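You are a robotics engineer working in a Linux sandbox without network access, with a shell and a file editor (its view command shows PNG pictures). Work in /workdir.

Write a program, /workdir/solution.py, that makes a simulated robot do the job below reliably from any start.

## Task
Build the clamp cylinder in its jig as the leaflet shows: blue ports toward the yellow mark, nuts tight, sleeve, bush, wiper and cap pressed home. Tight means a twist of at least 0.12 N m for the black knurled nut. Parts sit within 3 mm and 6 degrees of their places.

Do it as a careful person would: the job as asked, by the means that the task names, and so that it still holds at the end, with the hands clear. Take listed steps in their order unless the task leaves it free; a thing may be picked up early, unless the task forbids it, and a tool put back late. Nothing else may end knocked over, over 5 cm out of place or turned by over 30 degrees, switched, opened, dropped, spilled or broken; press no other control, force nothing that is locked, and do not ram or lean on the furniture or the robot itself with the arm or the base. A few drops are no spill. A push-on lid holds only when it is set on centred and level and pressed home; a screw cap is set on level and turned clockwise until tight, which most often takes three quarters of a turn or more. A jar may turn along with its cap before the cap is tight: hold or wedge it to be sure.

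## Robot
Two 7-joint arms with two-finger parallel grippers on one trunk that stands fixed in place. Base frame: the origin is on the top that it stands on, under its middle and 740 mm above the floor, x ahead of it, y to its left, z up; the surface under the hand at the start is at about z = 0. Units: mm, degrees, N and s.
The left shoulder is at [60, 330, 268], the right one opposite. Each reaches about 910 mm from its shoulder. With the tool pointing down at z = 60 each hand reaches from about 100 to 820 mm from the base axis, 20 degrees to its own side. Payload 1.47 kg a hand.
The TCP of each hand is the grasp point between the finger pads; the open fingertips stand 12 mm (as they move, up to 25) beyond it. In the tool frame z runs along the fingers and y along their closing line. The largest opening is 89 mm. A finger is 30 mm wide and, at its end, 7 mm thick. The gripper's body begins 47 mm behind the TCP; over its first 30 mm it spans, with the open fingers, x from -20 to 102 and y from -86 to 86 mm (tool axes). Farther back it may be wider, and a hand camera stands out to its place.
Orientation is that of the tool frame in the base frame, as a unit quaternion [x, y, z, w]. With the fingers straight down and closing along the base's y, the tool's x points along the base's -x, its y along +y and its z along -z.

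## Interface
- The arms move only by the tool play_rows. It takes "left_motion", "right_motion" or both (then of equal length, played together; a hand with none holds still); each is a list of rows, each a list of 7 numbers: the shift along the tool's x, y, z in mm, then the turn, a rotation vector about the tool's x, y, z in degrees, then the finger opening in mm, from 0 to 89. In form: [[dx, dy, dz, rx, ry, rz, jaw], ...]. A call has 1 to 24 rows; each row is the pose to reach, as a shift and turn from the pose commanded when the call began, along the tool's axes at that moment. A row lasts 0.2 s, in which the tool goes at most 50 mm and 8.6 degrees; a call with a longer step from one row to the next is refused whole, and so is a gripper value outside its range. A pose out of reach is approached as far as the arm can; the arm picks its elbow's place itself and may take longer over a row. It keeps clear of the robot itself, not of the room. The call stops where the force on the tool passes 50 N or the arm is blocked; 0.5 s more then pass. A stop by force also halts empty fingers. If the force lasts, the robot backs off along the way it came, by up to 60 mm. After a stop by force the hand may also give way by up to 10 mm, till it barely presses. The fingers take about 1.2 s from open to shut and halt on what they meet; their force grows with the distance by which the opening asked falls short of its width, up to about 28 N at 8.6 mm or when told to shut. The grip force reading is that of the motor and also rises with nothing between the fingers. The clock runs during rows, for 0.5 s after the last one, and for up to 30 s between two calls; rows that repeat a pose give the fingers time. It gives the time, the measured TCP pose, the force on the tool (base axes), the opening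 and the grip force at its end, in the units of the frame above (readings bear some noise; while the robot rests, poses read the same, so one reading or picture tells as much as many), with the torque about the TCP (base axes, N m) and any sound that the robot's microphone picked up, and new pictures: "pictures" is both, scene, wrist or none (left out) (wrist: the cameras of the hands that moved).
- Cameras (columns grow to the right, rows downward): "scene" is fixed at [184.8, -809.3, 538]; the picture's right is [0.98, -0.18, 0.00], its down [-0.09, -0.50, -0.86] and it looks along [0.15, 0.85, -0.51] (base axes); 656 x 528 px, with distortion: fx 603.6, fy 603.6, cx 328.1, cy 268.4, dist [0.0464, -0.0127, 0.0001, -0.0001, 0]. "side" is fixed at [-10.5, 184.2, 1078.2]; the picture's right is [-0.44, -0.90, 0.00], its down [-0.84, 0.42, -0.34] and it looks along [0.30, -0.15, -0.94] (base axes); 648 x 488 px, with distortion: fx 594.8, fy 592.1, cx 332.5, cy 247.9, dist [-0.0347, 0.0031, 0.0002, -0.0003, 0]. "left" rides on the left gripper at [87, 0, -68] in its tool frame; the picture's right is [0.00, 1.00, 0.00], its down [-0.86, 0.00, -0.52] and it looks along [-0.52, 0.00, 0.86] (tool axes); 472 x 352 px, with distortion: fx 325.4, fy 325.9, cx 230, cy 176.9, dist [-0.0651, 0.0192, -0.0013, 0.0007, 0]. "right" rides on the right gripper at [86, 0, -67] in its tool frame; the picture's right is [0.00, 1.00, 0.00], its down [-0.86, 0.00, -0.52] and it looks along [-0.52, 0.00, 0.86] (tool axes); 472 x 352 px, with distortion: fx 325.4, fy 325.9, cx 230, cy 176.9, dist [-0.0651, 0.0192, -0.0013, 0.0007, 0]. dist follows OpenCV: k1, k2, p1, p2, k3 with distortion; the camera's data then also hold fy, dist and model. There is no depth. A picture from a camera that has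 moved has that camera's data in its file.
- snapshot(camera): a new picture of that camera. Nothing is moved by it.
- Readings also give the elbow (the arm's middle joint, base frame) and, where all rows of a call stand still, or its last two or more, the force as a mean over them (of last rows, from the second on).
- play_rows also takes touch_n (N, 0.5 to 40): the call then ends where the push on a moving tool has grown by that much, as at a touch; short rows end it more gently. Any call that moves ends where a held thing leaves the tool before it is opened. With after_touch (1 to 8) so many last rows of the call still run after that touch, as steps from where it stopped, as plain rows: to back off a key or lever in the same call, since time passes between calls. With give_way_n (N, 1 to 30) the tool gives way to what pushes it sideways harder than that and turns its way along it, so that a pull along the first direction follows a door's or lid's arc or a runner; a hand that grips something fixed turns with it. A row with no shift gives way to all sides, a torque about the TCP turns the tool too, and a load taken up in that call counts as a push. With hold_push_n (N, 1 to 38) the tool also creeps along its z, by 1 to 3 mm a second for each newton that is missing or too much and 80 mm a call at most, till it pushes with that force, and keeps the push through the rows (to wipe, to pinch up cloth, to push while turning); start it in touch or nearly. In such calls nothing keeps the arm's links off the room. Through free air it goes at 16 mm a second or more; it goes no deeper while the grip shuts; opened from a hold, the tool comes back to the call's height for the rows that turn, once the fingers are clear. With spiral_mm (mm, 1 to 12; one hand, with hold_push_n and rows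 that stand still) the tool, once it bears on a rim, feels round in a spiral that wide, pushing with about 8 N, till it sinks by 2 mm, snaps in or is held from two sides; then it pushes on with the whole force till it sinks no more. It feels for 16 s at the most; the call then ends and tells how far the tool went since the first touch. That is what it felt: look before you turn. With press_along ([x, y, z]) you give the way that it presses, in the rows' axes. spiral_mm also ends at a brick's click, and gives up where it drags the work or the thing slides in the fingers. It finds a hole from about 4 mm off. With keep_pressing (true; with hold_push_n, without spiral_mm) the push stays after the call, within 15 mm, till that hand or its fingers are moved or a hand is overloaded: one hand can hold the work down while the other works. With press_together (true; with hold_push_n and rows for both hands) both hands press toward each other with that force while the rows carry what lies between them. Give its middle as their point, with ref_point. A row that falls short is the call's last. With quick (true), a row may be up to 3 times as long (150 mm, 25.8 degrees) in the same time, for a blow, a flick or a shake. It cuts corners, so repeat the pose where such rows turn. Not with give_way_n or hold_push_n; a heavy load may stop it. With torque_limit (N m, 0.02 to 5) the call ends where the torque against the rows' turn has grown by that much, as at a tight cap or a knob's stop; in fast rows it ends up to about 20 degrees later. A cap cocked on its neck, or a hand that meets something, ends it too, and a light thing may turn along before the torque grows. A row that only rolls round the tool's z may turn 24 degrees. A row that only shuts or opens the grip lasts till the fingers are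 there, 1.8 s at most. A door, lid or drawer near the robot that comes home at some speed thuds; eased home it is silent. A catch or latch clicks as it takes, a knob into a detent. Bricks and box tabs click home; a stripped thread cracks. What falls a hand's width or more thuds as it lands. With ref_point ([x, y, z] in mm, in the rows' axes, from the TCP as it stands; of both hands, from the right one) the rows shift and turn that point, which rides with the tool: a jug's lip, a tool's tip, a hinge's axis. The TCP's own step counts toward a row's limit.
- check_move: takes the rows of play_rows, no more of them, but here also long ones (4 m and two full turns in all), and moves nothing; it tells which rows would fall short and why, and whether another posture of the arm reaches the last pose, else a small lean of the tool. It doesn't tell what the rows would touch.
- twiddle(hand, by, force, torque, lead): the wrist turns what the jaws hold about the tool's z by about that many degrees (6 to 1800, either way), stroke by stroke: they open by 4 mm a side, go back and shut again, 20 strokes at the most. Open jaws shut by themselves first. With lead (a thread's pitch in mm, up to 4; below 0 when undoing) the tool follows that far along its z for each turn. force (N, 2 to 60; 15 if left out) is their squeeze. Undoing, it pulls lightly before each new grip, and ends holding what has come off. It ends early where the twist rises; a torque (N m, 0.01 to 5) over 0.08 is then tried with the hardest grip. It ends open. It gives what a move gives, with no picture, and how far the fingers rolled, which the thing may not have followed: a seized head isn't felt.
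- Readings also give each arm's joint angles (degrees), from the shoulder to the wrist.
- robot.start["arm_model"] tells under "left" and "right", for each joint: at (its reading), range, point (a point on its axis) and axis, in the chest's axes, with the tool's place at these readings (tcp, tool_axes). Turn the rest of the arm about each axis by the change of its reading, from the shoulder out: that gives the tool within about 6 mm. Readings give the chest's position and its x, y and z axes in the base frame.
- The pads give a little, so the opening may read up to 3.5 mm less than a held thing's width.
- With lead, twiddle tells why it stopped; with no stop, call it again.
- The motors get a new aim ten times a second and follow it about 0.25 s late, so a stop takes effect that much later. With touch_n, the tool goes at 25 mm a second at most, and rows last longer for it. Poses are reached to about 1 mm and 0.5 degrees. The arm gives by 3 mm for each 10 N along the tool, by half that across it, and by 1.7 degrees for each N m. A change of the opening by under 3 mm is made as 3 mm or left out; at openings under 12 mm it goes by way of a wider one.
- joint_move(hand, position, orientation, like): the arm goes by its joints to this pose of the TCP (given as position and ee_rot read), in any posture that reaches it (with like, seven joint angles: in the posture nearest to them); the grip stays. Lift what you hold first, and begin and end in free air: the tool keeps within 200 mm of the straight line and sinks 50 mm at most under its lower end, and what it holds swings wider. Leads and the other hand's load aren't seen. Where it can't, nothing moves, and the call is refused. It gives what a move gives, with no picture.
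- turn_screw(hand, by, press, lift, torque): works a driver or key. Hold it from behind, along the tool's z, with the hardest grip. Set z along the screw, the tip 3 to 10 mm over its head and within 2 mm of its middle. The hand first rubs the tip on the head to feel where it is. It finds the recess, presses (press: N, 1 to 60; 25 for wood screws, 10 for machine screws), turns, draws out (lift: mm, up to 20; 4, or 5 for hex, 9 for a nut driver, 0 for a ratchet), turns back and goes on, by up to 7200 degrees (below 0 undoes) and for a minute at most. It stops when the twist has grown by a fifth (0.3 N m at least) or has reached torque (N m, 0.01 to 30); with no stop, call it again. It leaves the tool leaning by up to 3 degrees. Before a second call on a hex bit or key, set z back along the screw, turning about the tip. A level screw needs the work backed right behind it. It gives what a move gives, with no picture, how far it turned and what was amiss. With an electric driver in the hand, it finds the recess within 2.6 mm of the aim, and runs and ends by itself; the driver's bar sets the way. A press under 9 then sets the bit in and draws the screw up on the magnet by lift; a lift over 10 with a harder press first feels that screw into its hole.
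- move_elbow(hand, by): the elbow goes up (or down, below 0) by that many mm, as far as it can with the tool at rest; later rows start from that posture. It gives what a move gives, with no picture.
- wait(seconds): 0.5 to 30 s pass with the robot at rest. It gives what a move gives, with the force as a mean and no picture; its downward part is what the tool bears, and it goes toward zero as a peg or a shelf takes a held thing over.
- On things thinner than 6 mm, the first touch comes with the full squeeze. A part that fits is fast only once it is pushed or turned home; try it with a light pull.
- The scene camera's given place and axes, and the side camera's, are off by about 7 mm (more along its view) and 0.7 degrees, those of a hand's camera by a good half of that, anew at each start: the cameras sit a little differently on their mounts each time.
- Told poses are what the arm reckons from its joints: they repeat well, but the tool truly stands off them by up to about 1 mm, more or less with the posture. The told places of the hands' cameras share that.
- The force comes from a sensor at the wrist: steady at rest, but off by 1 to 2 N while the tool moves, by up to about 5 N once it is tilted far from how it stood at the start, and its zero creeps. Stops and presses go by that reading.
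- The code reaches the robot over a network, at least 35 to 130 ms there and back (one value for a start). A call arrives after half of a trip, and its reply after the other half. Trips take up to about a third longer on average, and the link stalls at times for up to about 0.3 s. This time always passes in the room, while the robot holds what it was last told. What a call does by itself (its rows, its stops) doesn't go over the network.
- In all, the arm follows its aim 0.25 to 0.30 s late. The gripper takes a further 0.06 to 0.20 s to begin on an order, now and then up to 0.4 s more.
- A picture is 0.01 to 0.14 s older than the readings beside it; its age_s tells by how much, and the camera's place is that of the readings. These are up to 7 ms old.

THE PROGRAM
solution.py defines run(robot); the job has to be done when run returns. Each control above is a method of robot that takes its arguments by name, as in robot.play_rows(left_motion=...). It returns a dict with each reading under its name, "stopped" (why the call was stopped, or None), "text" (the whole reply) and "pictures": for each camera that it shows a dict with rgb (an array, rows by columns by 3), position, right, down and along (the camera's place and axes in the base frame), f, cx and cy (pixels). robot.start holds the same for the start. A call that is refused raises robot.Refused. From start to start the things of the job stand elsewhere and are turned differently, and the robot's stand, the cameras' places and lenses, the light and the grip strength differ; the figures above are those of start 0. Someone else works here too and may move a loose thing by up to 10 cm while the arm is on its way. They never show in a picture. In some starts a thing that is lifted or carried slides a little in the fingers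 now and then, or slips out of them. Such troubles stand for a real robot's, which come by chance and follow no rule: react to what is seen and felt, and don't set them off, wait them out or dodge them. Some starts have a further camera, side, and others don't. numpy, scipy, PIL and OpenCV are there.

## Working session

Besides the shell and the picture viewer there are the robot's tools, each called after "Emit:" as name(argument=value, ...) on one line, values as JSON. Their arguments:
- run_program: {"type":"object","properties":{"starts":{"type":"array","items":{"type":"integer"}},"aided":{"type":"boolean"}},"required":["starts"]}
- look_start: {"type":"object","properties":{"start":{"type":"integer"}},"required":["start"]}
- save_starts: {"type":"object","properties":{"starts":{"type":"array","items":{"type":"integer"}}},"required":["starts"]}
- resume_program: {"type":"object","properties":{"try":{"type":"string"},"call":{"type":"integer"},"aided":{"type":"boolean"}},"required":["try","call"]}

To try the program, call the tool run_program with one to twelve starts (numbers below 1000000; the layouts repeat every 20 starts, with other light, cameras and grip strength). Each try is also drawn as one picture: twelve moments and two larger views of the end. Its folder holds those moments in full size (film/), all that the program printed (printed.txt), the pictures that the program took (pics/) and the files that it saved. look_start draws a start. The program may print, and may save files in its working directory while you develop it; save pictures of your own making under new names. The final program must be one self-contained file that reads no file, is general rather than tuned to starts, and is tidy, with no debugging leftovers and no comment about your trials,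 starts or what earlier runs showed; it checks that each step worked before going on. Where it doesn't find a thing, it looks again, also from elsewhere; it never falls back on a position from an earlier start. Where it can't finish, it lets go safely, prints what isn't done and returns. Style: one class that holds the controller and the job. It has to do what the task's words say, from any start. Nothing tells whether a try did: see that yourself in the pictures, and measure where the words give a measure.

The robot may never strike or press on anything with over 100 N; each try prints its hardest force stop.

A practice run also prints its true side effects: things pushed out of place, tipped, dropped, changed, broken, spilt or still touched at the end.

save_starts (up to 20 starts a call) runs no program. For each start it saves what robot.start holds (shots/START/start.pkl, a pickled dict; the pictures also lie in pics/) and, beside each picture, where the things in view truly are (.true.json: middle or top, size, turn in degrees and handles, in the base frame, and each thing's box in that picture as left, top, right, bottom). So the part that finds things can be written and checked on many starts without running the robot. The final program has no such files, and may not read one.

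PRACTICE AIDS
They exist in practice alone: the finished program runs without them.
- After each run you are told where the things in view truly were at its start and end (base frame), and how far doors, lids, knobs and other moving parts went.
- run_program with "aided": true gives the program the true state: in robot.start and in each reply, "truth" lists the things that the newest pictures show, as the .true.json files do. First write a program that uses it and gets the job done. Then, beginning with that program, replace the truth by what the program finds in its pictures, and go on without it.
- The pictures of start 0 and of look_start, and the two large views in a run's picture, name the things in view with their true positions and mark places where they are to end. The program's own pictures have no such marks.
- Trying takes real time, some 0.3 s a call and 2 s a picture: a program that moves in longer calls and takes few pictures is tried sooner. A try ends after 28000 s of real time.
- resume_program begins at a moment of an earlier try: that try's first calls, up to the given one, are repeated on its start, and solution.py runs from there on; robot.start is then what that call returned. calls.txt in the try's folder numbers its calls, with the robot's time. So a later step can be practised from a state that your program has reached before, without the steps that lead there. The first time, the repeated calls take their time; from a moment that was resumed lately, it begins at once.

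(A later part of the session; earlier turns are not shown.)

Emit:
run_program(starts=[80,81,82,83,84,85,86,87,88,89,93,94], aided=true)

```text
start 80: the program ran to its end; ended at 1713 s after 908 calls; force stops 0; side effects: none; picture: runs/062_start80/film.png
truly, at the start (base frame, mm): end cover middle [300.0, 251.0, 59.0], turned 146.0 degrees; piston rod middle [589.0, 384.0, 13.0], turned 77.0 degrees; black gasket middle [374.0, 456.0, 28.0], turned -101.0 degrees; black gasket middle [358.0, 374.0, 28.0], turned -101.0 degrees; blue piston seal middle [286.0, 474.0, 29.0], turned -101.0 degrees; white guide ring middle [270.0, 391.0, 29.0], turned -101.0 degrees; dark piston plate middle [463.0, 439.0, 29.0], turned -101.0 degrees; cylinder barrel middle [482.0, 125.0, 28.0], turned -18.0 degrees; rod cover middle [453.0, -164.0, 14.0], turned -77.0 degrees; brass cushion sleeve middle [270.0, -333.0, 7.0], turned -102.0 degrees; bronze rod bush middle [318.0, -61.0, 12.0], turned 70.0 degrees; green wiper ring middle [320.0, -240.0, 30.0], turned -90.0 degrees; red thread cap middle [195.0, -151.0, 9.0], turned 123.0 degrees; black knurled nut middle [408.0, -292.0, 8.0], turned -137.0 degrees; black knurled nut middle [506.0, -287.0, 8.0], turned -173.0 degrees; black knurled nut middle [220.0, -350.0, 8.0], turned 81.0 degrees
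truly, at the end (base frame, mm): end cover middle [350.0, 50.0, 69.0], turned -91.0 degrees; piston rod middle [350.0, 50.0, 91.0], turned 140.0 degrees; black gasket middle [350.0, 49.0, 92.0], turned -86.0 degrees; black gasket middle [350.0, 50.0, 32.0], turned -81.0 degrees; blue piston seal middle [350.0, 50.0, 47.0], turned -109.0 degrees; white guide ring middle [350.0, 50.0, 53.0], turned 58.0 degrees; dark piston plate middle [351.0, 50.0, 59.0], turned -113.0 degrees; cylinder barrel middle [350.0, 50.0, 62.0], turned 27.0 degrees; rod cover middle [350.0, 50.0, 98.0], turned -91.0 degrees; brass cushion sleeve middle [350.0, 50.0, 70.0], turned -48.0 degrees; bronze rod bush middle [350.0, 50.0, 111.0], turned 81.0 degrees; green wiper ring middle [350.0, 50.0, 127.0], turned -139.0 degrees; red thread cap middle [350.0, 50.0, 150.0], turned 63.0 degrees; black knurled nut middle [372.0, 72.0, 122.0], turned -1.0 degrees; black knurled nut middle [372.0, 28.0, 122.0], turned -95.0 degrees; black knurled nut middle [328.0, 28.0, 122.0], turned -174.0 degrees
The cylinder is built.
DONE t 1713.3

start 81: the program ran to its end; ended at 1773 s after 991 calls; force stops 0; side effects: none; picture: runs/062_start81/film.png
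truly, at the start (base frame, mm): end cover middle [521.0, 584.0, 59.0], turned 168.0 degrees; piston rod middle [271.0, 592.0, 64.0], turned -178.0 degrees; black gasket middle [354.0, 465.0, 28.0], turned -98.0 degrees; black gasket middle [341.0, 382.0, 28.0], turned -98.0 degrees; blue piston seal middle [265.0, 478.0, 29.0], turned -98.0 degrees; white guide ring middle [252.0, 395.0, 29.0], turned -98.0 degrees; dark piston plate middle [443.0, 452.0, 29.0], turned -98.0 degrees; cylinder barrel middle [462.0, 28.0, 28.0], turned -179.0 degrees; rod cover middle [165.0, 241.0, 14.0], turned -71.0 degrees; brass cushion sleeve middle [199.0, 32.0, 7.0], turned 118.0 degrees; bronze rod bush middle [315.0, -200.0, 12.0], turned -9.0 degrees; green wiper ring middle [362.0, -77.0, 30.0], turned -88.0 degrees; red thread cap middle [405.0, 84.0, 9.0], turned 41.0 degrees; black knurled nut middle [251.0, 226.0, 8.0], turned -59.0 degrees; black knurled nut middle [281.0, 49.0, 26.0], turned 28.0 degrees; black knurled nut middle [232.0, -79.0, 7.0], turned 101.0 degrees
truly, at the end (base frame, mm): end cover middle [350.0, 200.0, 69.0], turned -90.0 degrees; piston rod middle [350.0, 201.0, 91.0], turned 138.0 degrees; black gasket middle [351.0, 201.0, 92.0], turned -81.0 degrees; black gasket middle [350.0, 200.0, 32.0], turned -80.0 degrees; blue piston seal middle [350.0, 200.0, 47.0], turned -101.0 degrees; white guide ring middle [350.0, 200.0, 53.0], turned 157.0 degrees; dark piston plate middle [350.0, 200.0, 59.0], turned -109.0 degrees; cylinder barrel middle [350.0, 201.0, 62.0], turned -147.0 degrees; rod cover middle [350.0, 201.0, 98.0], turned -90.0 degrees; brass cushion sleeve middle [350.0, 201.0, 70.0], turned 137.0 degrees; bronze rod bush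 middle [350.0, 201.0, 111.0], turned 14.0 degrees; green wiper ring middle [350.0, 201.0, 127.0], turned -72.0 degrees; red thread cap middle [350.0, 201.0, 150.0], turned 58.0 degrees; black knurled nut middle [328.0, 178.0, 122.0], turned -123.0 degrees; black knurled nut middle [372.0, 222.0, 122.0], turned 32.0 degrees; black knurled nut middle [328.0, 222.0, 122.0], turned -20.0 degrees
The cylinder is built.
DONE t 1773.2

start 82: the program ran to its end; ended at 1743 s after 924 calls; force stops 0; side effects: none; picture: runs/062_start82/film.png
truly, at the start (base frame, mm): end cover middle [244.0, -1.0, 59.0], turned 107.0 degrees; piston rod middle [620.0, 104.0, 13.0], turned 72.0 degrees; black gasket middle [417.0, 242.0, 28.0], turned -95.0 degrees; black gasket middle [410.0, 159.0, 28.0], turned -95.0 degrees; blue piston seal middle [327.0, 250.0, 29.0], turned -95.0 degrees; white guide ring middle [320.0, 167.0, 29.0], turned -95.0 degrees; dark piston plate middle [507.0, 234.0, 29.0], turned -95.0 degrees; cylinder barrel middle [371.0, -211.0, 28.0], turned 54.0 degrees; rod cover middle [512.0, -530.0, 14.0], turned -112.0 degrees; brass cushion sleeve middle [218.0, -254.0, 7.0], turned 168.0 degrees; bronze rod bush middle [196.0, -347.0, 12.0], turned 170.0 degrees; green wiper ring middle [370.0, -390.0, 30.0], turned -90.0 degrees; red thread cap middle [393.0, -109.0, 19.0], turned 90.0 degrees; black knurled nut middle [250.0, -317.0, 7.0], turned 144.0 degrees; black knurled nut middle [298.0, -192.0, 8.0], turned 34.0 degrees; black knurled nut middle [259.0, -152.0, 8.0], turned -161.0 degrees
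truly, at the end (base frame, mm): end cover middle [400.0, -100.0, 69.0], turned -90.0 degrees; piston rod middle [400.0, -100.0, 91.0], turned 8.0 degrees; black gasket middle [400.0, -100.0, 92.0], turned 172.0 degrees; black gasket middle [400.0, -100.0, 32.0], turned 171.0 degrees; blue piston seal middle [400.0, -100.0, 47.0], turned -112.0 degrees; white guide ring middle [400.0, -100.0, 53.0], turned -111.0 degrees; dark piston plate middle [400.0, -100.0, 59.0], turned -169.0 degrees; cylinder barrel middle [400.0, -100.0, 62.0], turned 38.0 degrees; rod cover middle [400.0, -100.0, 98.0], turned -90.0 degrees; brass cushion sleeve middle [400.0, -100.0, 70.0], turned 158.0 degrees; bronze rod bush middle [400.0, -100.0, 111.0], turned 165.0 degrees; green wiper ring middle [400.0, -100.0, 127.0], turned -47.0 degrees; red thread cap middle [400.0, -100.0, 150.0], turned 55.0 degrees; black knurled nut middle [422.0, -122.0, 122.0], turned 128.0 degrees; black knurled nut middle [422.0, -78.0, 122.0], turned 0.0 degrees; black knurled nut middle [378.0, -78.0, 122.0], turned 35.0 degrees
In doubt: the wiper was not seen in its place.
The cylinder is built.
DONE t 1742.8

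start 83: the program ran to its end; ended at 1643 s after 892 calls; force stops 0; side effects: none; picture: runs/062_start83/film.png
truly, at the start (base frame, mm): end cover middle [265.0, 307.0, 59.0], turned 163.0 degrees; piston rod middle [106.0, 130.0, 64.0], turned 35.0 degrees; black gasket middle [270.0, 549.0, 28.0], turned -103.0 degrees; black gasket middle [250.0, 467.0, 28.0], turned -103.0 degrees; blue piston seal middle [182.0, 570.0, 29.0], turned -103.0 degrees; white guide ring middle [163.0, 488.0, 29.0], turned -103.0 degrees; dark piston plate middle [357.0, 528.0, 29.0], turned -103.0 degrees; cylinder barrel middle [362.0, 105.0, 28.0], turned -149.0 degrees; rod cover middle [369.0, 1.0, 14.0], turned -55.0 degrees; brass cushion sleeve middle [178.0, 42.0, 7.0], turned 173.0 degrees; bronze rod bush middle [7.0, -221.0, 12.0], turned -45.0 degrees; green wiper ring middle [216.0, -138.0, 30.0], turned -89.0 degrees; red thread cap middle [87.0, -236.0, 9.0], turned -99.0 degrees; black knurled nut middle [374.0, 191.0, 8.0], turned -97.0 degrees; black knurled nut middle [411.0, -108.0, 8.0], turned -85.0 degrees; black knurled nut middle [290.0, 36.0, 8.0], turned -3.0 degrees
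truly, at the end (base frame, mm): end cover middle [250.0, 150.0, 69.0], turned -91.0 degrees; piston rod middle [250.0, 150.0, 91.0], turned 61.0 degrees; black gasket middle [250.0, 150.0, 92.0], turned -89.0 degrees; black gasket middle [250.0, 150.0, 32.0], turned -89.0 degrees; blue piston seal middle [250.0, 150.0, 47.0], turned -109.0 degrees; dark piston plate middle [250.0, 150.0, 59.0], turned -112.0 degrees; cylinder barrel middle [250.0, 150.0, 62.0], turned -121.0 degrees; rod cover middle [250.0, 150.0, 98.0], turned -91.0 degrees; brass cushion sleeve middle [250.0, 150.0, 70.0], turned 168.0 degrees; bronze rod bush middle [250.0, 150.0, 111.0], turned -163.0 degrees; green wiper ring middle [250.0, 150.0, 127.0], turned -58.0 degrees; red thread cap middle [250.0, 150.0, 151.0], turned -159.0 degrees; black knurled nut middle [272.0, 172.0, 122.0], turned 22.0 degrees; black knurled nut middle [228.0, 128.0, 122.0], turned -100.0 degrees; black knurled nut middle [272.0, 128.0, 122.0], turned -98.0 degrees; black knurled nut middle [228.0, 172.0, 122.0], turned 57.0 degrees
The cylinder is built.
DONE t 1643.1

start 84: the program ran to its end; ended at 1747 s after 937 calls; force stops 0; side effects: none; picture: runs/062_start84/film.png
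truly, at the start (base frame, mm): end cover middle [551.0, -102.0, 59.0], turned 100.0 degrees; piston rod middle [352.0, 404.0, 64.0], turned -87.0 degrees; black gasket middle [297.0, 263.0, 28.0], turned -111.0 degrees; black gasket middle [268.0, 185.0, 28.0], turned -111.0 degrees; blue piston seal middle [213.0, 295.0, 29.0], turned -111.0 degrees; white guide ring middle [184.0, 216.0, 29.0], turned -111.0 degrees; dark piston plate middle [382.0, 232.0, 29.0], turned -111.0 degrees; cylinder barrel middle [532.0, 13.0, 28.0], turned 85.0 degrees; rod cover middle [438.0, -333.0, 14.0], turned 111.0 degrees; brass cushion sleeve middle [298.0, -72.0, 7.0], turned -70.0 degrees; bronze rod bush middle [460.0, -217.0, 12.0], turned -97.0 degrees; green wiper ring middle [271.0, -268.0, 30.0], turned -74.0 degrees; red thread cap middle [304.0, -217.0, 9.0], turned 25.0 degrees; black knurled nut middle [132.0, -174.0, 10.0], turned -166.0 degrees; black knurled nut middle [473.0, 38.0, 7.0], turned 14.0 degrees; black knurled nut middle [261.0, -173.0, 26.0], turned 6.0 degrees
truly, at the end (base frame, mm): end cover middle [400.0, 0.0, 69.0], turned -90.0 degrees; piston rod middle [400.0, 0.0, 91.0], turned -107.0 degrees; black gasket middle [399.0, 0.0, 92.0], turned -99.0 degrees; black gasket middle [400.0, 0.0, 32.0], turned -98.0 degrees; blue piston seal middle [400.0, 0.0, 47.0], turned 126.0 degrees; white guide ring middle [400.0, 0.0, 53.0], turned 156.0 degrees; dark piston plate middle [400.0, 0.0, 59.0], turned -104.0 degrees; cylinder barrel middle [400.0, 0.0, 62.0], turned 115.0 degrees; rod cover middle [400.0, 0.0, 98.0], turned -90.0 degrees; brass cushion sleeve middle [400.0, 0.0, 70.0], turned -64.0 degrees; bronze rod bush middle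 [400.0, 0.0, 111.0], turned -55.0 degrees; green wiper ring middle [400.0, 0.0, 127.0], turned -109.0 degrees; red thread cap middle [400.0, 0.0, 150.0], turned -31.0 degrees; black knurled nut middle [378.0, -22.0, 122.0], turned -138.0 degrees; black knurled nut middle [422.0, -22.0, 122.0], turned -53.0 degrees; black knurled nut middle [422.0, 22.0, 122.0], turned 26.0 degrees
The cylinder is built.
DONE t 1746.8

start 85: the program ran to its end; ended at 1687 s after 924 calls; force stops 0; side effects: none; picture: runs/062_start85/film.png
truly, at the start (base frame, mm): end cover middle [526.0, 271.0, 59.0], turned -13.0 degrees; piston rod middle [359.0, 232.0, 64.0], turned -166.0 degrees; black gasket middle [302.0, 472.0, 28.0], turned -105.0 degrees; black gasket middle [279.0, 391.0, 28.0], turned -105.0 degrees; blue piston seal middle [215.0, 496.0, 29.0], turned -105.0 degrees; white guide ring middle [192.0, 415.0, 29.0], turned -105.0 degrees; dark piston plate middle [388.0, 448.0, 29.0], turned -105.0 degrees; cylinder barrel middle [546.0, 29.0, 28.0], turned 17.0 degrees; rod cover middle [545.0, 120.0, 14.0], turned 3.0 degrees; brass cushion sleeve middle [229.0, -185.0, 7.0], turned -179.0 degrees; bronze rod bush middle [434.0, 225.0, 12.0], turned 30.0 degrees; green wiper ring middle [412.0, -209.0, 30.0], turned -116.0 degrees; red thread cap middle [342.0, -331.0, 9.0], turned -52.0 degrees; black knurled nut middle [211.0, 90.0, 8.0], turned 91.0 degrees; black knurled nut middle [304.0, -190.0, 8.0], turned 128.0 degrees; black knurled nut middle [409.0, 107.0, 18.0], turned -37.0 degrees
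truly, at the end (base frame, mm): end cover middle [400.0, 100.0, 69.0], turned -90.0 degrees; piston rod middle [400.0, 100.0, 91.0], turned -157.0 degrees; black gasket middle [401.0, 100.0, 92.0], turned -91.0 degrees; black gasket middle [400.0, 100.0, 32.0], turned -91.0 degrees; blue piston seal middle [400.0, 100.0, 47.0], turned -112.0 degrees; white guide ring middle [400.0, 100.0, 53.0], turned -82.0 degrees; dark piston plate middle [400.0, 100.0, 59.0], turned -112.0 degrees; cylinder barrel middle [400.0, 100.0, 62.0], turned 47.0 degrees; rod cover middle [400.0, 100.0, 98.0], turned -91.0 degrees; brass cushion sleeve middle [400.0, 100.0, 70.0], turned 122.0 degrees; bronze rod bush middle [400.0, 100.0, 111.0], turned 15.0 degrees; green wiper ring middle [400.0, 100.0, 127.0], turned -90.0 degrees; red thread cap middle [400.0, 100.0, 150.0], turned -1.0 degrees; black knurled nut middle [422.0, 78.0, 122.0], turned -111.0 degrees; black knurled nut middle [378.0, 122.0, 122.0], turned -154.0 degrees; black knurled nut middle [378.0, 78.0, 122.0], turned -151.0 degrees
The cylinder is built.
DONE t 1687.1

start 86: the program ran to its end; ended at 1440 s after 776 calls; force stops 0; side effects: none; picture: runs/062_start86/film.png
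truly, at the start (base frame, mm): end cover middle [164.0, 218.0, 59.0], turned -68.0 degrees; piston rod middle [492.0, 441.0, 64.0], turned -39.0 degrees; black gasket middle [310.0, 648.0, 28.0], turned -77.0 degrees; black gasket middle [330.0, 566.0, 28.0], turned -77.0 degrees; blue piston seal middle [223.0, 627.0, 29.0], turned -77.0 degrees; white guide ring middle [242.0, 545.0, 29.0], turned -77.0 degrees; dark piston plate middle [398.0, 668.0, 29.0], turned -77.0 degrees; cylinder barrel middle [370.0, 145.0, 28.0], turned -52.0 degrees; rod cover middle [240.0, -170.0, 14.0], turned -18.0 degrees; brass cushion sleeve middle [520.0, 112.0, 7.0], turned -42.0 degrees; bronze rod bush middle [110.0, -84.0, 12.0], turned -2.0 degrees; green wiper ring middle [394.0, -55.0, 30.0], turned -92.0 degrees; red thread cap middle [495.0, -51.0, 9.0], turned 148.0 degrees; black knurled nut middle [320.0, -8.0, 26.0], turned 172.0 degrees; black knurled nut middle [528.0, 192.0, 8.0], turned -131.0 degrees; black knurled nut middle [213.0, 126.0, 8.0], turned -107.0 degrees
truly, at the end (base frame, mm): end cover middle [350.0, 250.0, 69.0], turned -90.0 degrees; piston rod middle [350.0, 250.0, 91.0], turned -56.0 degrees; black gasket middle [350.0, 250.0, 92.0], turned -93.0 degrees; black gasket middle [350.0, 250.0, 32.0], turned -98.0 degrees; blue piston seal middle [350.0, 251.0, 47.0], turned -106.0 degrees; white guide ring middle [350.0, 251.0, 53.0], turned -106.0 degrees; dark piston plate middle [350.0, 250.0, 59.0], turned -103.0 degrees; cylinder barrel middle [350.0, 250.0, 62.0], turned -22.0 degrees; rod cover middle [350.0, 251.0, 98.0], turned -90.0 degrees; brass cushion sleeve middle [350.0, 250.0, 70.0], turned 94.0 degrees; bronze rod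 bush middle [350.0, 251.0, 111.0], turned 7.0 degrees; green wiper ring middle [350.0, 251.0, 127.0], turned -58.0 degrees; red thread cap middle [350.0, 250.0, 151.0], turned -178.0 degrees; black knurled nut middle [328.0, 228.0, 122.0], turned -97.0 degrees; black knurled nut middle [372.0, 272.0, 122.0], turned 9.0 degrees; black knurled nut middle [372.0, 228.0, 122.0], turned -89.0 degrees
The cylinder is built.
DONE t 1440.2

start 87: the program ran to its end; ended at 984 s after 687 calls; force stops 0; side effects: none; picture: runs/062_start87/film.png
truly, at the start (base frame, mm): end cover middle [433.0, 387.0, 59.0], turned 167.0 degrees; piston rod middle [492.0, 255.0, 64.0], turned 81.0 degrees; black gasket middle [381.0, 577.0, 28.0], turned -85.0 degrees; black gasket middle [388.0, 493.0, 28.0], turned -85.0 degrees; blue piston seal middle [291.0, 570.0, 29.0], turned -85.0 degrees; white guide ring middle [298.0, 486.0, 29.0], turned -85.0 degrees; dark piston plate middle [471.0, 584.0, 29.0], turned -85.0 degrees; cylinder barrel middle [537.0, 158.0, 28.0], turned -106.0 degrees; rod cover middle [462.0, 1.0, 14.0], turned 128.0 degrees; brass cushion sleeve middle [345.0, 323.0, 7.0], turned 46.0 degrees; bronze rod bush middle [196.0, 265.0, 12.0], turned 120.0 degrees; green wiper ring middle [295.0, -105.0, 30.0], turned -92.0 degrees; red thread cap middle [555.0, 26.0, 9.0], turned 9.0 degrees; black knurled nut middle [449.0, 142.0, 18.0], turned -36.0 degrees; black knurled nut middle [208.0, 75.0, 8.0], turned -38.0 degrees; black knurled nut middle [256.0, 109.0, 8.0], turned 134.0 degrees
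truly, at the end (base frame, mm): end cover middle [400.0, 200.0, 69.0], turned -90.0 degrees; piston rod middle [280.0, 201.0, 19.0], turned 88.0 degrees; black gasket middle [381.0, 577.0, 28.0], turned -85.0 degrees; black gasket middle [401.0, 199.0, 32.0], turned -80.0 degrees; blue piston seal middle [398.0, 187.0, 42.0], turned -109.0 degrees; white guide ring middle [399.0, 235.0, 29.0], turned -140.0 degrees; dark piston plate middle [405.0, 263.0, 13.0], turned -113.0 degrees; cylinder barrel middle [537.0, 158.0, 28.0], turned -106.0 degrees; rod cover middle [462.0, 1.0, 14.0], turned 128.0 degrees; brass cushion sleeve middle [398.0, 366.0, 7.0], turned 0.0 degrees; bronze rod bush middle [196.0, 265.0, 12.0], turned 120.0 degrees; green wiper ring middle [295.0, -105.0, 30.0], turned -92.0 degrees; red thread cap middle [555.0, 26.0, 9.0], turned 9.0 degrees; black knurled nut middle [416.0, -119.0, 7.0], turned -60.0 degrees; black knurled nut middle [208.0, 75.0, 8.0], turned -38.0 degrees; black knurled nut middle [256.0, 109.0, 8.0], turned 134.0 degrees
Stopped: the sleeve did not snap home. Not done: sleeve, barrel, gasket, rod cover, nut, nut, nut, nut, bush, wiper, cap.
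In doubt: the blue seal did not lie flat.
In doubt: the white ring did not lie flat.
In doubt: the piston plate did not lie flat.
DONE t 984.2

start 88: the program ran to its end; ended at 2129 s after 1157 calls; force stops 0; side effects: none; picture: runs/062_start88/film.png
truly, at the start (base frame, mm): end cover middle [471.0, 239.0, 59.0], turned 144.0 degrees; piston rod middle [220.0, 259.0, 64.0], turned 169.0 degrees; black gasket middle [249.0, 527.0, 28.0], turned -88.0 degrees; black gasket middle [252.0, 443.0, 28.0], turned -88.0 degrees; blue piston seal middle [159.0, 524.0, 29.0], turned -88.0 degrees; white guide ring middle [162.0, 440.0, 29.0], turned -88.0 degrees; dark piston plate middle [339.0, 530.0, 29.0], turned -88.0 degrees; cylinder barrel middle [202.0, 152.0, 28.0], turned -57.0 degrees; rod cover middle [478.0, -105.0, 14.0], turned 85.0 degrees; brass cushion sleeve middle [528.0, -174.0, 7.0], turned 50.0 degrees; bronze rod bush middle [435.0, 28.0, 12.0], turned 33.0 degrees; green wiper ring middle [280.0, -143.0, 30.0], turned -100.0 degrees; red thread cap middle [383.0, -72.0, 9.0], turned -172.0 degrees; black knurled nut middle [357.0, 152.0, 17.0], turned -165.0 degrees; black knurled nut middle [286.0, -29.0, 26.0], turned -80.0 degrees; black knurled nut middle [345.0, 45.0, 8.0], turned -33.0 degrees
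truly, at the end (base frame, mm): end cover middle [350.0, 150.0, 69.0], turned -90.0 degrees; piston rod middle [350.0, 150.0, 91.0], turned 136.0 degrees; black gasket middle [351.0, 151.0, 92.0], turned -88.0 degrees; black gasket middle [350.0, 150.0, 32.0], turned -88.0 degrees; blue piston seal middle [351.0, 150.0, 47.0], turned -149.0 degrees; white guide ring middle [350.0, 151.0, 53.0], turned -82.0 degrees; dark piston plate middle [351.0, 151.0, 59.0], turned -112.0 degrees; cylinder barrel middle [350.0, 150.0, 62.0], turned 101.0 degrees; rod cover middle [351.0, 151.0, 98.0], turned -91.0 degrees; brass cushion sleeve middle [350.0, 150.0, 70.0], turned 126.0 degrees; bronze rod bush middle [351.0, 151.0, 111.0], turned 28.0 degrees; green wiper ring middle [351.0, 151.0, 127.0], turned -69.0 degrees; red thread cap middle [351.0, 150.0, 151.0], turned -156.0 degrees; black knurled nut middle [372.0, 172.0, 122.0], turned -128.0 degrees; black knurled nut middle [328.0, 172.0, 122.0], turned 12.0 degrees; black knurled nut middle [372.0, 128.0, 122.0], turned -67.0 degrees
In doubt: the wiper was not seen in its place.
The cylinder is built.
DONE t 2128.3

start 89: the program ran to its end; ended at 1554 s after 840 calls; force stops 0; side effects: none; picture: runs/062_start89/film.png
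truly, at the start (base frame, mm): end cover middle [311.0, 322.0, 59.0], turned -113.0 degrees; piston rod middle [136.0, 540.0, 64.0], turned -166.0 degrees; black gasket middle [416.0, 531.0, 28.0], turned -102.0 degrees; black gasket middle [397.0, 449.0, 28.0], turned -102.0 degrees; blue piston seal middle [328.0, 550.0, 29.0], turned -102.0 degrees; white guide ring middle [310.0, 468.0, 29.0], turned -102.0 degrees; dark piston plate middle [503.0, 512.0, 29.0], turned -102.0 degrees; cylinder barrel middle [480.0, 236.0, 28.0], turned -56.0 degrees; rod cover middle [468.0, 24.0, 14.0], turned 5.0 degrees; brass cushion sleeve middle [290.0, 40.0, 10.0], turned 68.0 degrees; bronze rod bush middle [393.0, -203.0, 12.0], turned 15.0 degrees; green wiper ring middle [210.0, -46.0, 30.0], turned -112.0 degrees; red thread cap middle [523.0, -156.0, 9.0], turned -42.0 degrees; black knurled nut middle [484.0, 121.0, 8.0], turned -89.0 degrees; black knurled nut middle [343.0, 83.0, 18.0], turned -27.0 degrees; black knurled nut middle [170.0, 143.0, 8.0], turned 72.0 degrees
truly, at the end (base frame, mm): end cover middle [350.0, 150.0, 69.0], turned -91.0 degrees; piston rod middle [350.0, 150.0, 91.0], turned 72.0 degrees; black gasket middle [351.0, 151.0, 92.0], turned -87.0 degrees; black gasket middle [350.0, 150.0, 32.0], turned -88.0 degrees; blue piston seal middle [350.0, 150.0, 47.0], turned -108.0 degrees; white guide ring middle [350.0, 151.0, 53.0], turned -111.0 degrees; dark piston plate middle [350.0, 151.0, 59.0], turned -111.0 degrees; cylinder barrel middle [350.0, 150.0, 62.0], turned -42.0 degrees; rod cover middle [350.0, 151.0, 98.0], turned -91.0 degrees; brass cushion sleeve middle [350.0, 150.0, 70.0], turned 177.0 degrees; bronze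 rod bush middle [350.0, 151.0, 111.0], turned 45.0 degrees; green wiper ring middle [350.0, 151.0, 127.0], turned -70.0 degrees; red thread cap middle [350.0, 150.0, 150.0], turned 3.0 degrees; black knurled nut middle [328.0, 128.0, 122.0], turned -102.0 degrees; black knurled nut middle [372.0, 128.0, 122.0], turned -99.0 degrees; black knurled nut middle [372.0, 172.0, 122.0], turned 15.0 degrees
The cylinder is built.
DONE t 1554.2

start 93: the program ran to its end; ended at 1617 s after 892 calls; force stops 0; side effects: none; picture: runs/062_start93/film.png
truly, at the start (base frame, mm): end cover middle [536.0, 385.0, 59.0], turned 9.0 degrees; piston rod middle [533.0, 221.0, 64.0], turned -158.0 degrees; black gasket middle [330.0, 350.0, 28.0], turned -107.0 degrees; black gasket middle [306.0, 269.0, 28.0], turned -107.0 degrees; blue piston seal middle [244.0, 376.0, 29.0], turned -107.0 degrees; white guide ring middle [219.0, 296.0, 29.0], turned -107.0 degrees; dark piston plate middle [416.0, 323.0, 29.0], turned -107.0 degrees; cylinder barrel middle [212.0, 102.0, 28.0], turned -112.0 degrees; rod cover middle [554.0, -53.0, 14.0], turned -78.0 degrees; brass cushion sleeve middle [429.0, -253.0, 7.0], turned 176.0 degrees; bronze rod bush middle [509.0, 141.0, 12.0], turned 64.0 degrees; green wiper ring middle [370.0, -190.0, 30.0], turned -90.0 degrees; red thread cap middle [253.0, -95.0, 8.0], turned 110.0 degrees; black knurled nut middle [251.0, -177.0, 8.0], turned 111.0 degrees; black knurled nut middle [513.0, 12.0, 8.0], turned 62.0 degrees; black knurled nut middle [376.0, -308.0, 8.0], turned 1.0 degrees
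truly, at the end (base frame, mm): end cover middle [400.0, 100.0, 69.0], turned -90.0 degrees; piston rod middle [400.0, 101.0, 91.0], turned -146.0 degrees; black gasket middle [400.0, 100.0, 92.0], turned -93.0 degrees; black gasket middle [400.0, 100.0, 32.0], turned -5.0 degrees; blue piston seal middle [401.0, 100.0, 47.0], turned -91.0 degrees; white guide ring middle [401.0, 101.0, 53.0], turned -76.0 degrees; dark piston plate middle [400.0, 100.0, 59.0], turned -104.0 degrees; cylinder barrel middle [400.0, 100.0, 62.0], turned -99.0 degrees; rod cover middle [401.0, 101.0, 98.0], turned -90.0 degrees; brass cushion sleeve middle [400.0, 101.0, 70.0], turned -100.0 degrees; bronze rod bush middle [401.0, 101.0, 111.0], turned 77.0 degrees; green wiper ring middle [401.0, 101.0, 127.0], turned -61.0 degrees; red thread cap middle [400.0, 101.0, 150.0], turned 14.0 degrees; black knurled nut middle [422.0, 122.0, 122.0], turned 47.0 degrees; black knurled nut middle [378.0, 78.0, 122.0], turned -128.0 degrees; black knurled nut middle [378.0, 122.0, 122.0], turned 169.0 degrees
The cylinder is built.
DONE t 1616.8

start 94: the program ran to its end; ended at 1906 s after 1042 calls; force stops 0; side effects: none; picture: runs/062_start94/film.png
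truly, at the start (base frame, mm): end cover middle [209.0, 313.0, 59.0], turned -72.0 degrees; piston rod middle [435.0, 102.0, 64.0], turned -143.0 degrees; black gasket middle [295.0, 541.0, 28.0], turned -64.0 degrees; black gasket middle [331.0, 465.0, 28.0], turned -64.0 degrees; blue piston seal middle [214.0, 501.0, 29.0], turned -64.0 degrees; white guide ring middle [250.0, 426.0, 29.0], turned -64.0 degrees; dark piston plate middle [376.0, 580.0, 29.0], turned -64.0 degrees; cylinder barrel middle [157.0, 75.0, 28.0], turned -31.0 degrees; rod cover middle [403.0, -47.0, 14.0], turned -41.0 degrees; brass cushion sleeve middle [133.0, -59.0, 7.0], turned 104.0 degrees; bronze rod bush middle [157.0, 198.0, 12.0], turned -68.0 degrees; green wiper ring middle [265.0, -129.0, 30.0], turned -89.0 degrees; red thread cap middle [226.0, -110.0, 27.0], turned -167.0 degrees; black knurled nut middle [199.0, 248.0, 8.0], turned -11.0 degrees; black knurled nut middle [323.0, -112.0, 8.0], turned -70.0 degrees; black knurled nut middle [287.0, 144.0, 18.0], turned -138.0 degrees
truly, at the end (base frame, mm): end cover middle [300.0, 150.0, 69.0], turned -90.0 degrees; piston rod middle [300.0, 150.0, 91.0], turned -102.0 degrees; black gasket middle [299.0, 150.0, 92.0], turned -98.0 degrees; black gasket middle [300.0, 150.0, 32.0], turned -97.0 degrees; dark piston plate middle [300.0, 149.0, 59.0], turned -109.0 degrees; cylinder barrel middle [300.0, 150.0, 62.0], turned -16.0 degrees; rod cover middle [299.0, 150.0, 98.0], turned -91.0 degrees; brass cushion sleeve middle [300.0, 150.0, 70.0], turned 135.0 degrees; bronze rod bush middle [299.0, 150.0, 111.0], turned -12.0 degrees; green wiper ring middle [299.0, 150.0, 127.0], turned -60.0 degrees; red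 thread cap middle [300.0, 150.0, 150.0], turned -93.0 degrees; black knurled nut middle [278.0, 128.0, 122.0], turned -157.0 degrees; black knurled nut middle [322.0, 128.0, 122.0], turned -111.0 degrees; black knurled nut middle [322.0, 172.0, 122.0], turned -15.0 degrees; black knurled nut middle [278.0, 172.0, 122.0], turned -168.0 degrees; grey parts board middle [309.0, 501.0, 13.0], turned -64.0 degrees
In doubt: the wiper was not seen in its place.
The cylinder is built.
DONE t 1905.8
```

```bash
cd /workdir; grep -n "^CP" runs/062_start87/log.txt; awk '/^CP piston rod/,/^CP white/' runs/062_start87/log.txt | sed 's/ T \[[^]]*\]//; s/  */ /g' | cut -c1-200 | head -90
```

```text
7:CP clear call 36 t 40.3
22:CP end cover call 54 t 88.9
49:CP gasket call 87 t 130.7
104:CP piston rod call 155 t 213.0
143:CP blue seal call 269 t 334.1
218:CP white ring call 396 t 529.7
289:CP piston plate call 507 t 701.6
360:CP sleeve call 618 t 872.6
CP piston rod call 155 t 213.0
 fetch(piston rod) t213
 orient(piston rod@[493.3 255.4 63.2] z[0.0, 0.0, 1.0]) t213
 orient -> True cpu0.0
 choose_grasp(piston rod@[493.3 255.4 63.2] z[0.0, 0.0, 1.0], fn) t213
 choose_grasp -> grasp(left yaw165 lean0 aside0 d12.0 o24 c0.0) cpu2.6
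 pick(piston rod@[493.3 255.4 63.2] z[0.0, 0.0, 1.0], grasp(left yaw165 lean0 aside0 d12.0 o24 c0.0)) t213
 look 30 left gasket[-0.0, -0.7, 32.0]t0
 measure True piston rod@[493.1 254.8 63.5] z[-0.0, 0.0, 1.0] m0.71 n70 err [ 1.1 -0.2 -0.5]
 look 31 left gasket[-0.0, -0.7, 32.0]t0
 measure True piston rod@[493.8 254.5 64.2] z[-0.0, 0.0, 1.0] m0.69 n85 err [ 1.8 -0.5 0.2]
 feel->True to [493.8 254.5 111. ] t 224.6 [493.7 254.1 110.8] e [-0.1 -0.4 -0.2] F [-0.1, 0.3, -0.2] w 23.8 
 look 32 left gasket[-0.0, -0.7, 32.0]t0
 pick -> True cpu0.2
 fetch -> True cpu2.8
 insert(piston rod) t228
 look 33 left piston [-1.0, 0.3, 212.0]t0 gasket[-0.0, -0.7, 32.0]t0
 SLIDE piston rod w 11.9 11.9 [ 3.2 -0.2 -3.2] [-0. -1. -0.]
 feel->False to [395.8 199.2 131.8] t 241.9 [396.5 199. 149.8] e [ 0. -0.5 1. ] F [0.4, 1.2, 1.5] w 11.9 
 feel->False to [394.5 199.2 131.8] t 246.9 [394.3 199.1 149.5] e [0.1 0.5 0.8] F [-0.1, -0.4, 1.5] w 11.9 
 feel->False to [397.1 199.2 131.8] t 251.3 [397.6 199.2 149.3] e [0.6 0.1 0.4] F [-0.8, 0.7, 1.0] w 11.9 
 feel->False to [395.8 198. 131.8] t 255.6 [396.1 198.2 149.7] e [-0.1 -0.7 1. ] F [0.7, 0.4, 1.6] w 11.9 
 feel->False to [395.8 200.4 131.8] t 262.3 [396. 200. 149.5] e [-0.4 0.1 0.9] F [0.8, 0.0, 1.3] w 11.9 
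 feel->False to [393.2 199.2 131.8] t 267.3 [392.9 199. 149.8] e [-0.5 -0.2 1. ] F [0.5, 1.2, 1.6] w 11.9 
 feel->False to [398.4 199.2 131.8] t 272.3 [397.5 199.1 149.5] e [-0.1 -0.5 0.9] F [0.2, 1.4, 0.6] w 11.9 
 feel->False to [394.4 197.8 131.8] t 275.7 [394.5 197.7 149.7] e [ 0.2 -0.1 0.9] F [-0.9, 0.8, 1.9] w 11.9 
 feel->False to [397.2 200.6 131.8] t 282.6 [397.7 200.5 149.6] e [ 0.7 -0.2 1. ] F [-0.9, 0.5, 1.3] w 11.9 
 feel->False to [394.4 200.6 131.8] t 293.3 [395.2 200.4 149.1] e [ 0.1 -0. 0.8] F [-0.4, 0.3, 0.8] w 11.9 
 feel->False to [397.2 197.8 131.8] t 298.6 [397.7 198.2 149. ] e [ 0.5 -0.3 0.8] F [-0.2, 3.4, 0.5] w 11.9 
 feel->False to [395.8 196.8 131.8] t 305.5 [396.1 196.7 149. ] e [ 0.5 -0.1 0.9] F [-1.1, 3.9, -0.8] w 11.9 
 feel->False to [395.8 201.6 131.8] t 318.0 [395.3 201.5 141.6] e [-0.4 0.3 0.2] F [-0.5, 0.5, -2.3] w 11.9 
 feel->False to [394.5 201.6 131.8] t 321.6 [395.1 201.4 139. ] e [ 0.5 -0.2 0.8] F [-1.0, 0.6, 0.9] w 11.9 
 insert -> piston rod@[400. 199.7 90.5] z[0.0, 0.0, 1.0] cpu0.4
 sits(piston rod, piston rod@[400. 199.7 90.5] z[0.0, 0.0, 1.0]) t324
 look 34 left 
 look 35 left 
 SIGHT piston rod v 35 m0.26 t2 [-0.4 -1.5 -0. ] true [-120. 1.3 -71.5] 103 -> (False, 2)
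 sits -> True cpu0.6
install(blue seal) t334
CP blue seal call 269 t 334.1
 fetch(blue seal) t334
 orient(blue seal@[291.4 568.9 29.3] z[-0.0, 0.0, 1.0]) t334
 orient -> True cpu0.0
 choose_grasp(blue seal@[291.4 568.9 29.3] z[-0.0, 0.0, 1.0], fn) t334
 choose_grasp -> grasp(left yaw195 lean0 aside0 d5.5 o51 c0.0) cpu1.7
 pick(blue seal@[291.4 568.9 29.3] z[-0.0, 0.0, 1.0], grasp(left yaw195 lean0 aside0 d5.5 o51 c0.0)) t334
 look 36 left 
 measure True blue seal@[292.1 569.3 29.6] z[0.0, -0.0, 1.0] m0.94 n77 err [ 1.1 -0.7 0.6]
 look 37 left 
 measure True blue seal@[291.8 569.6 29.4] z[-0.0, -0.0, 1.0] m0.90 n97 err [ 0.8 -0.4 0.4]
 feel->True to [291.8 569.6 48.1] t 345.5 [292. 569.7 48.2] e [0.2 0.1 0.1] F [-0.5, 0.5, -0.5] w 50.5 
 pick -> True cpu0.2
 fetch -> True cpu1.8
 insert(blue seal) t349
 SLIDE blue seal w 33.7 33.7 [0. 0. 0.] [0. 0. 0.]
 feel->True to [399.9 199.5 109.7] t 360.3 [400.4 200.4 109.5] e [ 0.5 0.9 -0.2] F [-0.5, 0.6, -0.4] w 33.7 
 insert -> blue seal@[400. 199.7 47. ] z[0.0, 0.0, 1.0] cpu0.3
 sits(blue seal, blue seal@[400. 199.7 47. ] z[0.0, 0.0, 1.0]) t363
 look 38 left blue se[-3.0, -11.7, 42.0]t0
 SIGHT blue seal v 38 m0.29 t26 [-1.2 -2.6 6.8] true [ -3. -11.7 -5. ] 0 -> (False, 26)
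 nudge(blue seal@[398.8 197. 53.8] z[-0.32, -0.3, 0.9], blue seal@[400. 199.7 47. ] z[0.0, 0.0, 1.0], 0) t370
 station([[[450.8 199.7 59.3],arr,0,30.23],[[450.8 199.7 59.3],arr,0,30.23],[[400. 250.4 59.3],arr,0,28.11],[[400. 250.4 59.3],arr,0,28.11]]) t370
 station -> {position=[399.8 148.8 59.3] opening=0 cost=3.64 hand=left} cpu0.1
 feel->True to [399.8 148.8 59.3] t 383.8 [399.9 148.7 58.7] e [ 0.1 -0.1 -0.6] F [-0.6, -0.2, -0.6] w 0.0 
 feel->True to [399.9 157.3 59.3] t 385.6 [400.4 156.7 58.7] e [ 0.5 -0.6 -0.6] F [-0.9, -0.1, -0.7] w 0.0 
 feel->True to [399.9 157.8 65.8] t 387.1 [399.9 157.6 65.6] e [ 0. -0.2 -0.2] F [-0.4, 0.1, -1.0] w 0.0 
 feel->True to [399.9 159.3 79.3] t 390.3 [400.3 159.1 78.5] e [ 0.4 -0.2 -0.8] F [-0.4, -0.1, -0.7] w 0.0 
 feel->True to [399.9 159.3 66.3] t 392.3 [399.9 159.1 65.8] e [ 0. -0.2 -0.5] F [-0.4, -0.1, -0.7] w 0.0 
 look 39 left blue se[-3.0, -12.7, 42.0]t20
 look 40 left blue se[-3.0, -12.7, 42.0]t20
 SIGHT blue seal v 40 m0.31 t28 [-0.4 -2. 5.4] true [ -3. -12.7 -5. ] 20 -> (False, 28)
 nudge(blue seal@[399.6 197.6 52.4] z[-0.36, -0.31, 0.88], blue seal@[400. 199.7 47. ] z[0.0, 0.0, 1.0], 1) t404
 station([[[450.8 199.7 59.3],arr,0,31.15],[[450.8 199.7 59.3],arr,0,31.15],[[400. 250.4 59.3],arr,0,27.23],[[400. 250.4 59.3],arr,0,27.23]]) t404
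 station -> {position=[399.8 148.8 59.3] opening=0 cost=3.96 hand=left} cpu0.1
 feel->True to [399.8 148.8 59.3] t 419.8 [400.1 149.2 59. ] e [ 0.3 0.4 -0.3] F [-0.3, 0.1, -0.7] w 0.0 
 feel->True to [399.9 157.3 59.3] t 421.6 [400.1 157. 59.4] e [ 0.2 -0.3 0.1] F [-0.6, 0.1, -1.1] w 0.0 
 feel->True to [399.9 157.8 65.8] t 423.1 [399.8 157.6 66.1] e [-0.1 -0.2 0.3] F [-0.3, 0.2, -0.9] w 0.0 
 feel->True to [399.9 159.3 79.3] t 426.3 [400.2 159.5 79.4] e [0.3 0.2 0.1] F [-0.5, 0.0, -1.0] w 0.0 
 feel->True to [399.9 159.3 66.3] t 428.3 [400.1 159. 65.8] e [ 0.2 -0.3 -0.5] F [-0.5, 0.1, -0.8] w 0.0 
 look 41 left blue se[-3.0, -12.7, 42.0]t20
 look 42 left blue se[-3.0, -12.7, 42.0]t20
 SIGHT blue seal v 42 m0.35 t30 [-0.4 -2.3 5.3] true [ -3. -12.7 -5. ] 20 -> (False, 30)
 nudge(blue seal@[399.6 197.4 52.3] z[-0.38, -0.32, 0.87], blue seal@[400. 199.7 47. ] z[0.0, 0.0, 1.0], 2) t439
 station([[[450.8 199.7 59.3],arr,0,31.44],[[450.8 199.7 59.3],arr,0,31.44],[[400. 250.4 59.3],arr,0,26.97],[[400. 250.4 59.3],arr,0,26.97]]) t439
 station -> {position=[399.8 148.8 59.3] opening=0 cost=4.07 hand=left} cpu0.1
 feel->True to [399.8 148.8 59.3] t 453.2 [400. 148.6 58.7] e [ 0.2 -0.2 -0.6] F [-0.3, 0.0, -0.5] w 0.0 
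 feel->True to [399.9 157.3 59.3] t 455.0 [400.5 157.3 59. ] e [ 0.6 0. -0.3] F [-0.7, -0.5, -0.6] w 0.0 
 feel->True to [399.9 157.8 65.8] t 456.6 [399.8 158.3 65.5] e [-0.1 0.5 -0.3] F [-0.5, -0.3, -0.9] w 0.0 
 feel->True to [399.9 159.3 79.3] t 459.7 [400.4 159.2 79.5] e [ 0.5 -0.1 0.2] F [-0.6, -0.1, -1.1] w 0.0 
 feel->True to [399.9 159.3 66.3] t 461.7 [399.6 159.5 66.1] e [-0.3 0.2 -0.2] F [-0.5, -0.2, -0.6] w 0.0 
```

```bash
cd /workdir && for f in runs/0{49,5[0-9],6[0-9]}_*/log.txt; do awk -v r=$(basename $(dirname $f)) '/look [0-9]+ /{l=$0} /SLIDE (end cover|piston rod|rod cover)/{ if ($0 !~ /\[0. 0. 0.\] \[0. 0. 0.\]/) {s=$0; n=0; on=1; ll=l} } on&&/feel->/{n++; lastf=$0} on&&/insert ->|LOST|put_aside/{gsub(/ +/," ",s); gsub(/ +/," ",ll); gsub(/ +/," ",lastf); print r, s, "|", substr(ll,1,75), "| feels", n; on=0}' $f; done 2>/dev/null | cut -c1-220
```

```text
053_start41  SLIDE piston rod w 12.2 12.2 [-3.8 -0.3 2.9] [0.3 0.9 0. ] |  look 37 left piston [-0.4, 0.2, 212.0]t0 gasket[-0.4, 1.2, 32.0]t0 | feels 1
053_start43  SLIDE piston rod w 12.0 12.0 [-3.8 0.1 2. ] [-0.1 2.6 0. ] |  look 27 left piston [-0.3, 0.6, 211.0]t0 gasket[-1.3, 0.6, 32.0]t0 | feels 1
056_start48  SLIDE piston rod w 11.9 11.9 [-3.2 0. 3.7] [ 0.3 0.6 -0. ] |  look 30 left piston [-3.3, 0.4, 213.0]t0 gasket[-1.3, -0.6, 32.0]t0 | feels 1
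056_start49  SLIDE piston rod w 12.0 12.0 [-3.7 -0.3 2.9] [ 0.3 1.5 -0. ] |  look 29 left piston [-0.8, 1.7, 212.0]t0 gasket[0.2, -0.3, 32.0]t0 | feels 1
056_start54  SLIDE rod cover w 58.0 58.0 [-0.3 0.2 5.6] [ 0.1 0.2 -0.1] |  look 61 right gasket[0.4, 1.0, 92.0]t0 gasket[-0.6, 1.0, 32.0]t0 rod cov[- | feels 1
056_start59  SLIDE piston rod w 11.5 11.5 [-3. -0.1 4.3] [ 0.4 -0.8 0. ] |  look 29 left piston [-0.5, 0.5, 213.0]t0 gasket[-0.5, 1.5, 32.0]t0 | feels 1
058_start51  SLIDE piston rod w 12.0 12.0 [-3.9 -0.1 2.9] [0.1 1. 0. ] |  look 27 right piston [-0.2, -0.6, 212.0]t0 gasket[-0.2, -0.6, 32.0]t0 | feels 1
058_start55  SLIDE piston rod w 12.1 12.1 [-3.4 -0. 5.5] [-0.1 1.7 0. ] |  look 27 left piston [-0.4, -0.1, 212.0]t0 gasket[-0.4, -0.1, 32.0]t0 | feels 2
058_start60  SLIDE rod cover w 58.1 58.1 [0.2 0. 5.5] [ 0. 0.4 -0. ] |  look 57 right gasket[-0.4, -0.6, 92.0]t0 gasket[-1.4, -1.6, 32.0]t0 rod co | feels 1
059_start63  SLIDE rod cover w 58.1 58.1 [-0.3 -0.2 3.1] [ 0.2 -0. 0.1] |  look 56 right gasket[0.9, 0.5, 92.0]t0 gasket[-0.1, -0.5, 32.0]t0 rod cov[ | feels 1
059_start68  SLIDE piston rod w 11.9 11.9 [ 1. -0. 2.2] [-0.2 -3.3 0. ] |  look 29 left piston [-1.6, 2.6, 212.0]t0 gasket[-0.6, 0.6, 32.0]t0 | feels 1
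059_start69  SLIDE piston rod w 12.0 12.0 [-3.9 -0.1 2.7] [0. 3.2 0. ] |  look 30 left piston [-1.2, 2.1, 211.0]t0 gasket[0.8, 0.1, 32.0]t0 | feels 1
059_start72  SLIDE piston rod w 12.0 12.0 [-3.8 -0.1 4.3] [ 0.2 -0. 0. ] |  look 30 right piston [-0.4, -0.5, 212.0]t0 gasket[-0.4, -0.5, 32.0]t0 | feels 1
059_start76  SLIDE piston rod w 11.9 11.9 [-3.3 0. 5.1] [ 0. -1. -0.] |  look 26 right piston [-0.6, -0.5, 212.0]t0 gasket[-0.6, 0.5, 32.0]t0 | feels 1
059_start77  SLIDE piston rod w 12.0 12.0 [-3.4 -0.1 5.1] [ 0.3 -0.6 -0. ] |  look 27 left piston [-1.5, 0.2, 212.0]t0 gasket[-0.5, 0.2, 32.0]t0 | feels 1
062_start87  SLIDE piston rod w 11.9 11.9 [ 3.2 -0.2 -3.2] [-0. -1. -0.] |  look 33 left piston [-1.0, 0.3, 212.0]t0 gasket[-0.0, -0.7, 32.0]t0 | feels 14
062_start88  SLIDE piston rod w 12.2 12.2 [0.6 0. 2.1] [-0.1 -3. 0. ] |  look 33 left piston [-3.2, 2.9, 211.0]t0 gasket[-0.2, -0.1, 32.0]t0 | feels 1
062_start89  SLIDE piston rod w 12.0 12.0 [-4.2 0.3 2.8] [-0.1 1.8 0. ] |  look 29 left piston [-1.2, 0.9, 212.0]t0 gasket[-0.2, -0.1, 32.0]t0 | feels 1
```

```bash
cd /workdir && cat > tmp/t61.py <<'E'
import re,glob,collections,numpy as np
S=collections.defaultdict(list)
for f in sorted(glob.glob('/workdir/runs/0[56]*/log.txt')):
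    run=f.split('/')[-2]
    if run<'053': continue
    for m in re.finditer(r'SIGHT (.*?) v (\d+) m([\d.]+) t(\d+) \[([^\]]*)\](.*?) true (None|\[[^\]]*\]) (\S+) -> (.*)',open(f).read()):
        name,k,mt=m.group(1),int(m.group(2)),float(m.group(3))
        T=None if m.group(7)=='None' else np.array(m.group(7)[1:-1].split(),float)
        ok=None if T is None else (np.hypot(*T[:2])<4 and abs(T[2])<9)
        S[name].append((mt,ok,run,k,m.group(9)))
for n,L in S.items():
    good=sorted(x[0] for x in L if x[1]); 
    print(n,len(good),'low',good[:8],'median',np.median(good))
    print('    bad',[(x[0],x[2],x[3],x[4]) for x in L if x[1] is not None and not x[1]][:9])
    print('    none',[(x[0],x[2],x[3],x[4]) for x in L if x[1] is None][:6])
    print('    unseen but ok',[(x[0],x[2],x[3]) for x in L if x[1] and x[4].startswith('None')])
E
python3 tmp/t61.py | cut -c1-420
```

```text
end cover 44 low [0.57, 0.57, 0.6, 0.6, 0.61, 0.61, 0.61, 0.62] median 0.67
    bad []
    none []
    unseen but ok []
gasket 114 low [0.23, 0.27, 0.28, 0.29, 0.3, 0.32, 0.33, 0.34] median 0.57
    bad [(0.28, '056_start48', 25, '(0, 11)'), (0.45, '058_start56', 23, 'None'), (0.57, '058_start56', 35, '(False, 7)'), (0.33, '059_start64', 70, 'None')]
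    none []
    unseen but ok []
piston rod 43 low [0.39, 0.39, 0.39, 0.41, 0.41, 0.42, 0.42, 0.43] median 0.47
    bad [(0.26, '062_start87', 35, '(False, 2)')]
    none []
    unseen but ok []
blue seal 86 low [0.02, 0.08, 0.1, 0.11, 0.12, 0.16, 0.18, 0.19] median 0.705
    bad [(0.29, '062_start87', 38, '(False, 26)'), (0.31, '062_start87', 40, '(False, 28)'), (0.35, '062_start87', 42, '(False, 30)'), (0.35, '062_start87', 44, '(False, 30)'), (0.31, '062_start87', 46, '(False, 30)')]
    none []
    unseen but ok []
white ring 49 low [0.29, 0.29, 0.47, 0.62, 0.64, 0.66, 0.67, 0.67] median 0.76
    bad [(0.25, '056_start48', 42, '(0, 14)'), (0.21, '056_start52', 40, '(0, 14)'), (0.36, '062_start87', 49, '(False, 31)'), (0.43, '062_start87', 50, '(False, 30)'), (0.36, '062_start87', 51, '(False, 29)'), (0.35, '062_start87', 52, '(False, 28)'), (0.29, '062_start87', 53, '(False, 27)')]
    none []
    unseen but ok []
piston plate 47 low [0.39, 0.42, 0.42, 0.43, 0.44, 0.46, 0.47, 0.48] median 0.63
    bad []
    none []
    unseen but ok []
sleeve 43 low [0.25, 0.29, 0.29, 0.3, 0.31, 0.31, 0.32, 0.32] median 0.37
    bad []
    none []
    unseen but ok []
barrel 42 low [0.46, 0.5, 0.5, 0.51, 0.52, 0.53, 0.53, 0.55] median 0.59
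    bad []
    none []
    unseen but ok []
rod cover 44 low [0.5, 0.52, 0.53, 0.53, 0.54, 0.55, 0.56, 0.58] median 0.685
    bad []
    none []
    unseen but ok []
nut 126 low [0.46, 0.5, 0.52, 0.53, 0.54, 0.54, 0.56, 0.57] median 0.73
    bad [(0.85, '053_start40', 96, '(np.False_, 0)'), (0.67, '053_start41', 70, '(np.False_, 0)'), (0.68, '053_start43', 78, '(np.False_, 0)'), (0.54, '053_start46', 69, '(np.False_, 0)'), (0.69, '053_start47', 90, '(np.False_, 0)'), (0.65, '056_start44', 72, '(0, 0)'), (0.84, '056_start48', 73, '(0, 0)'), (0.89, '056_start49', 72, '(0, 0)'), (0.89, '056_start52', 79, '(0, 0)')]
    none []
    unseen but ok []
bush 42 low [0.26, 0.28, 0.29, 0.29, 0.3, 0.31, 0.32, 0.33] median 0.43
    bad []
    none []
    unseen but ok []
wiper 36 low [0.3, 0.34, 0.35, 0.37, 0.37, 0.38, 0.38, 0.38] median 0.43
    bad [(0.0, '059_start63', 89, 'None'), (0.07, '059_start64', 129, '(True, 2)'), (0.0, '062_start80', 79, '(False, 2)'), (0.0, '062_start81', 91, '(False, 1)'), (0.0, '062_start82', 72, 'None'), (0.12, '062_start88', 95, 'None'), (0.0, '062_start94', 96, 'None')]
    none []
    unseen but ok []
cap 41 low [0.69, 0.7, 0.74, 0.74, 0.74, 0.74, 0.77, 0.77] median 0.84
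    bad []
    none []
    unseen but ok []
```

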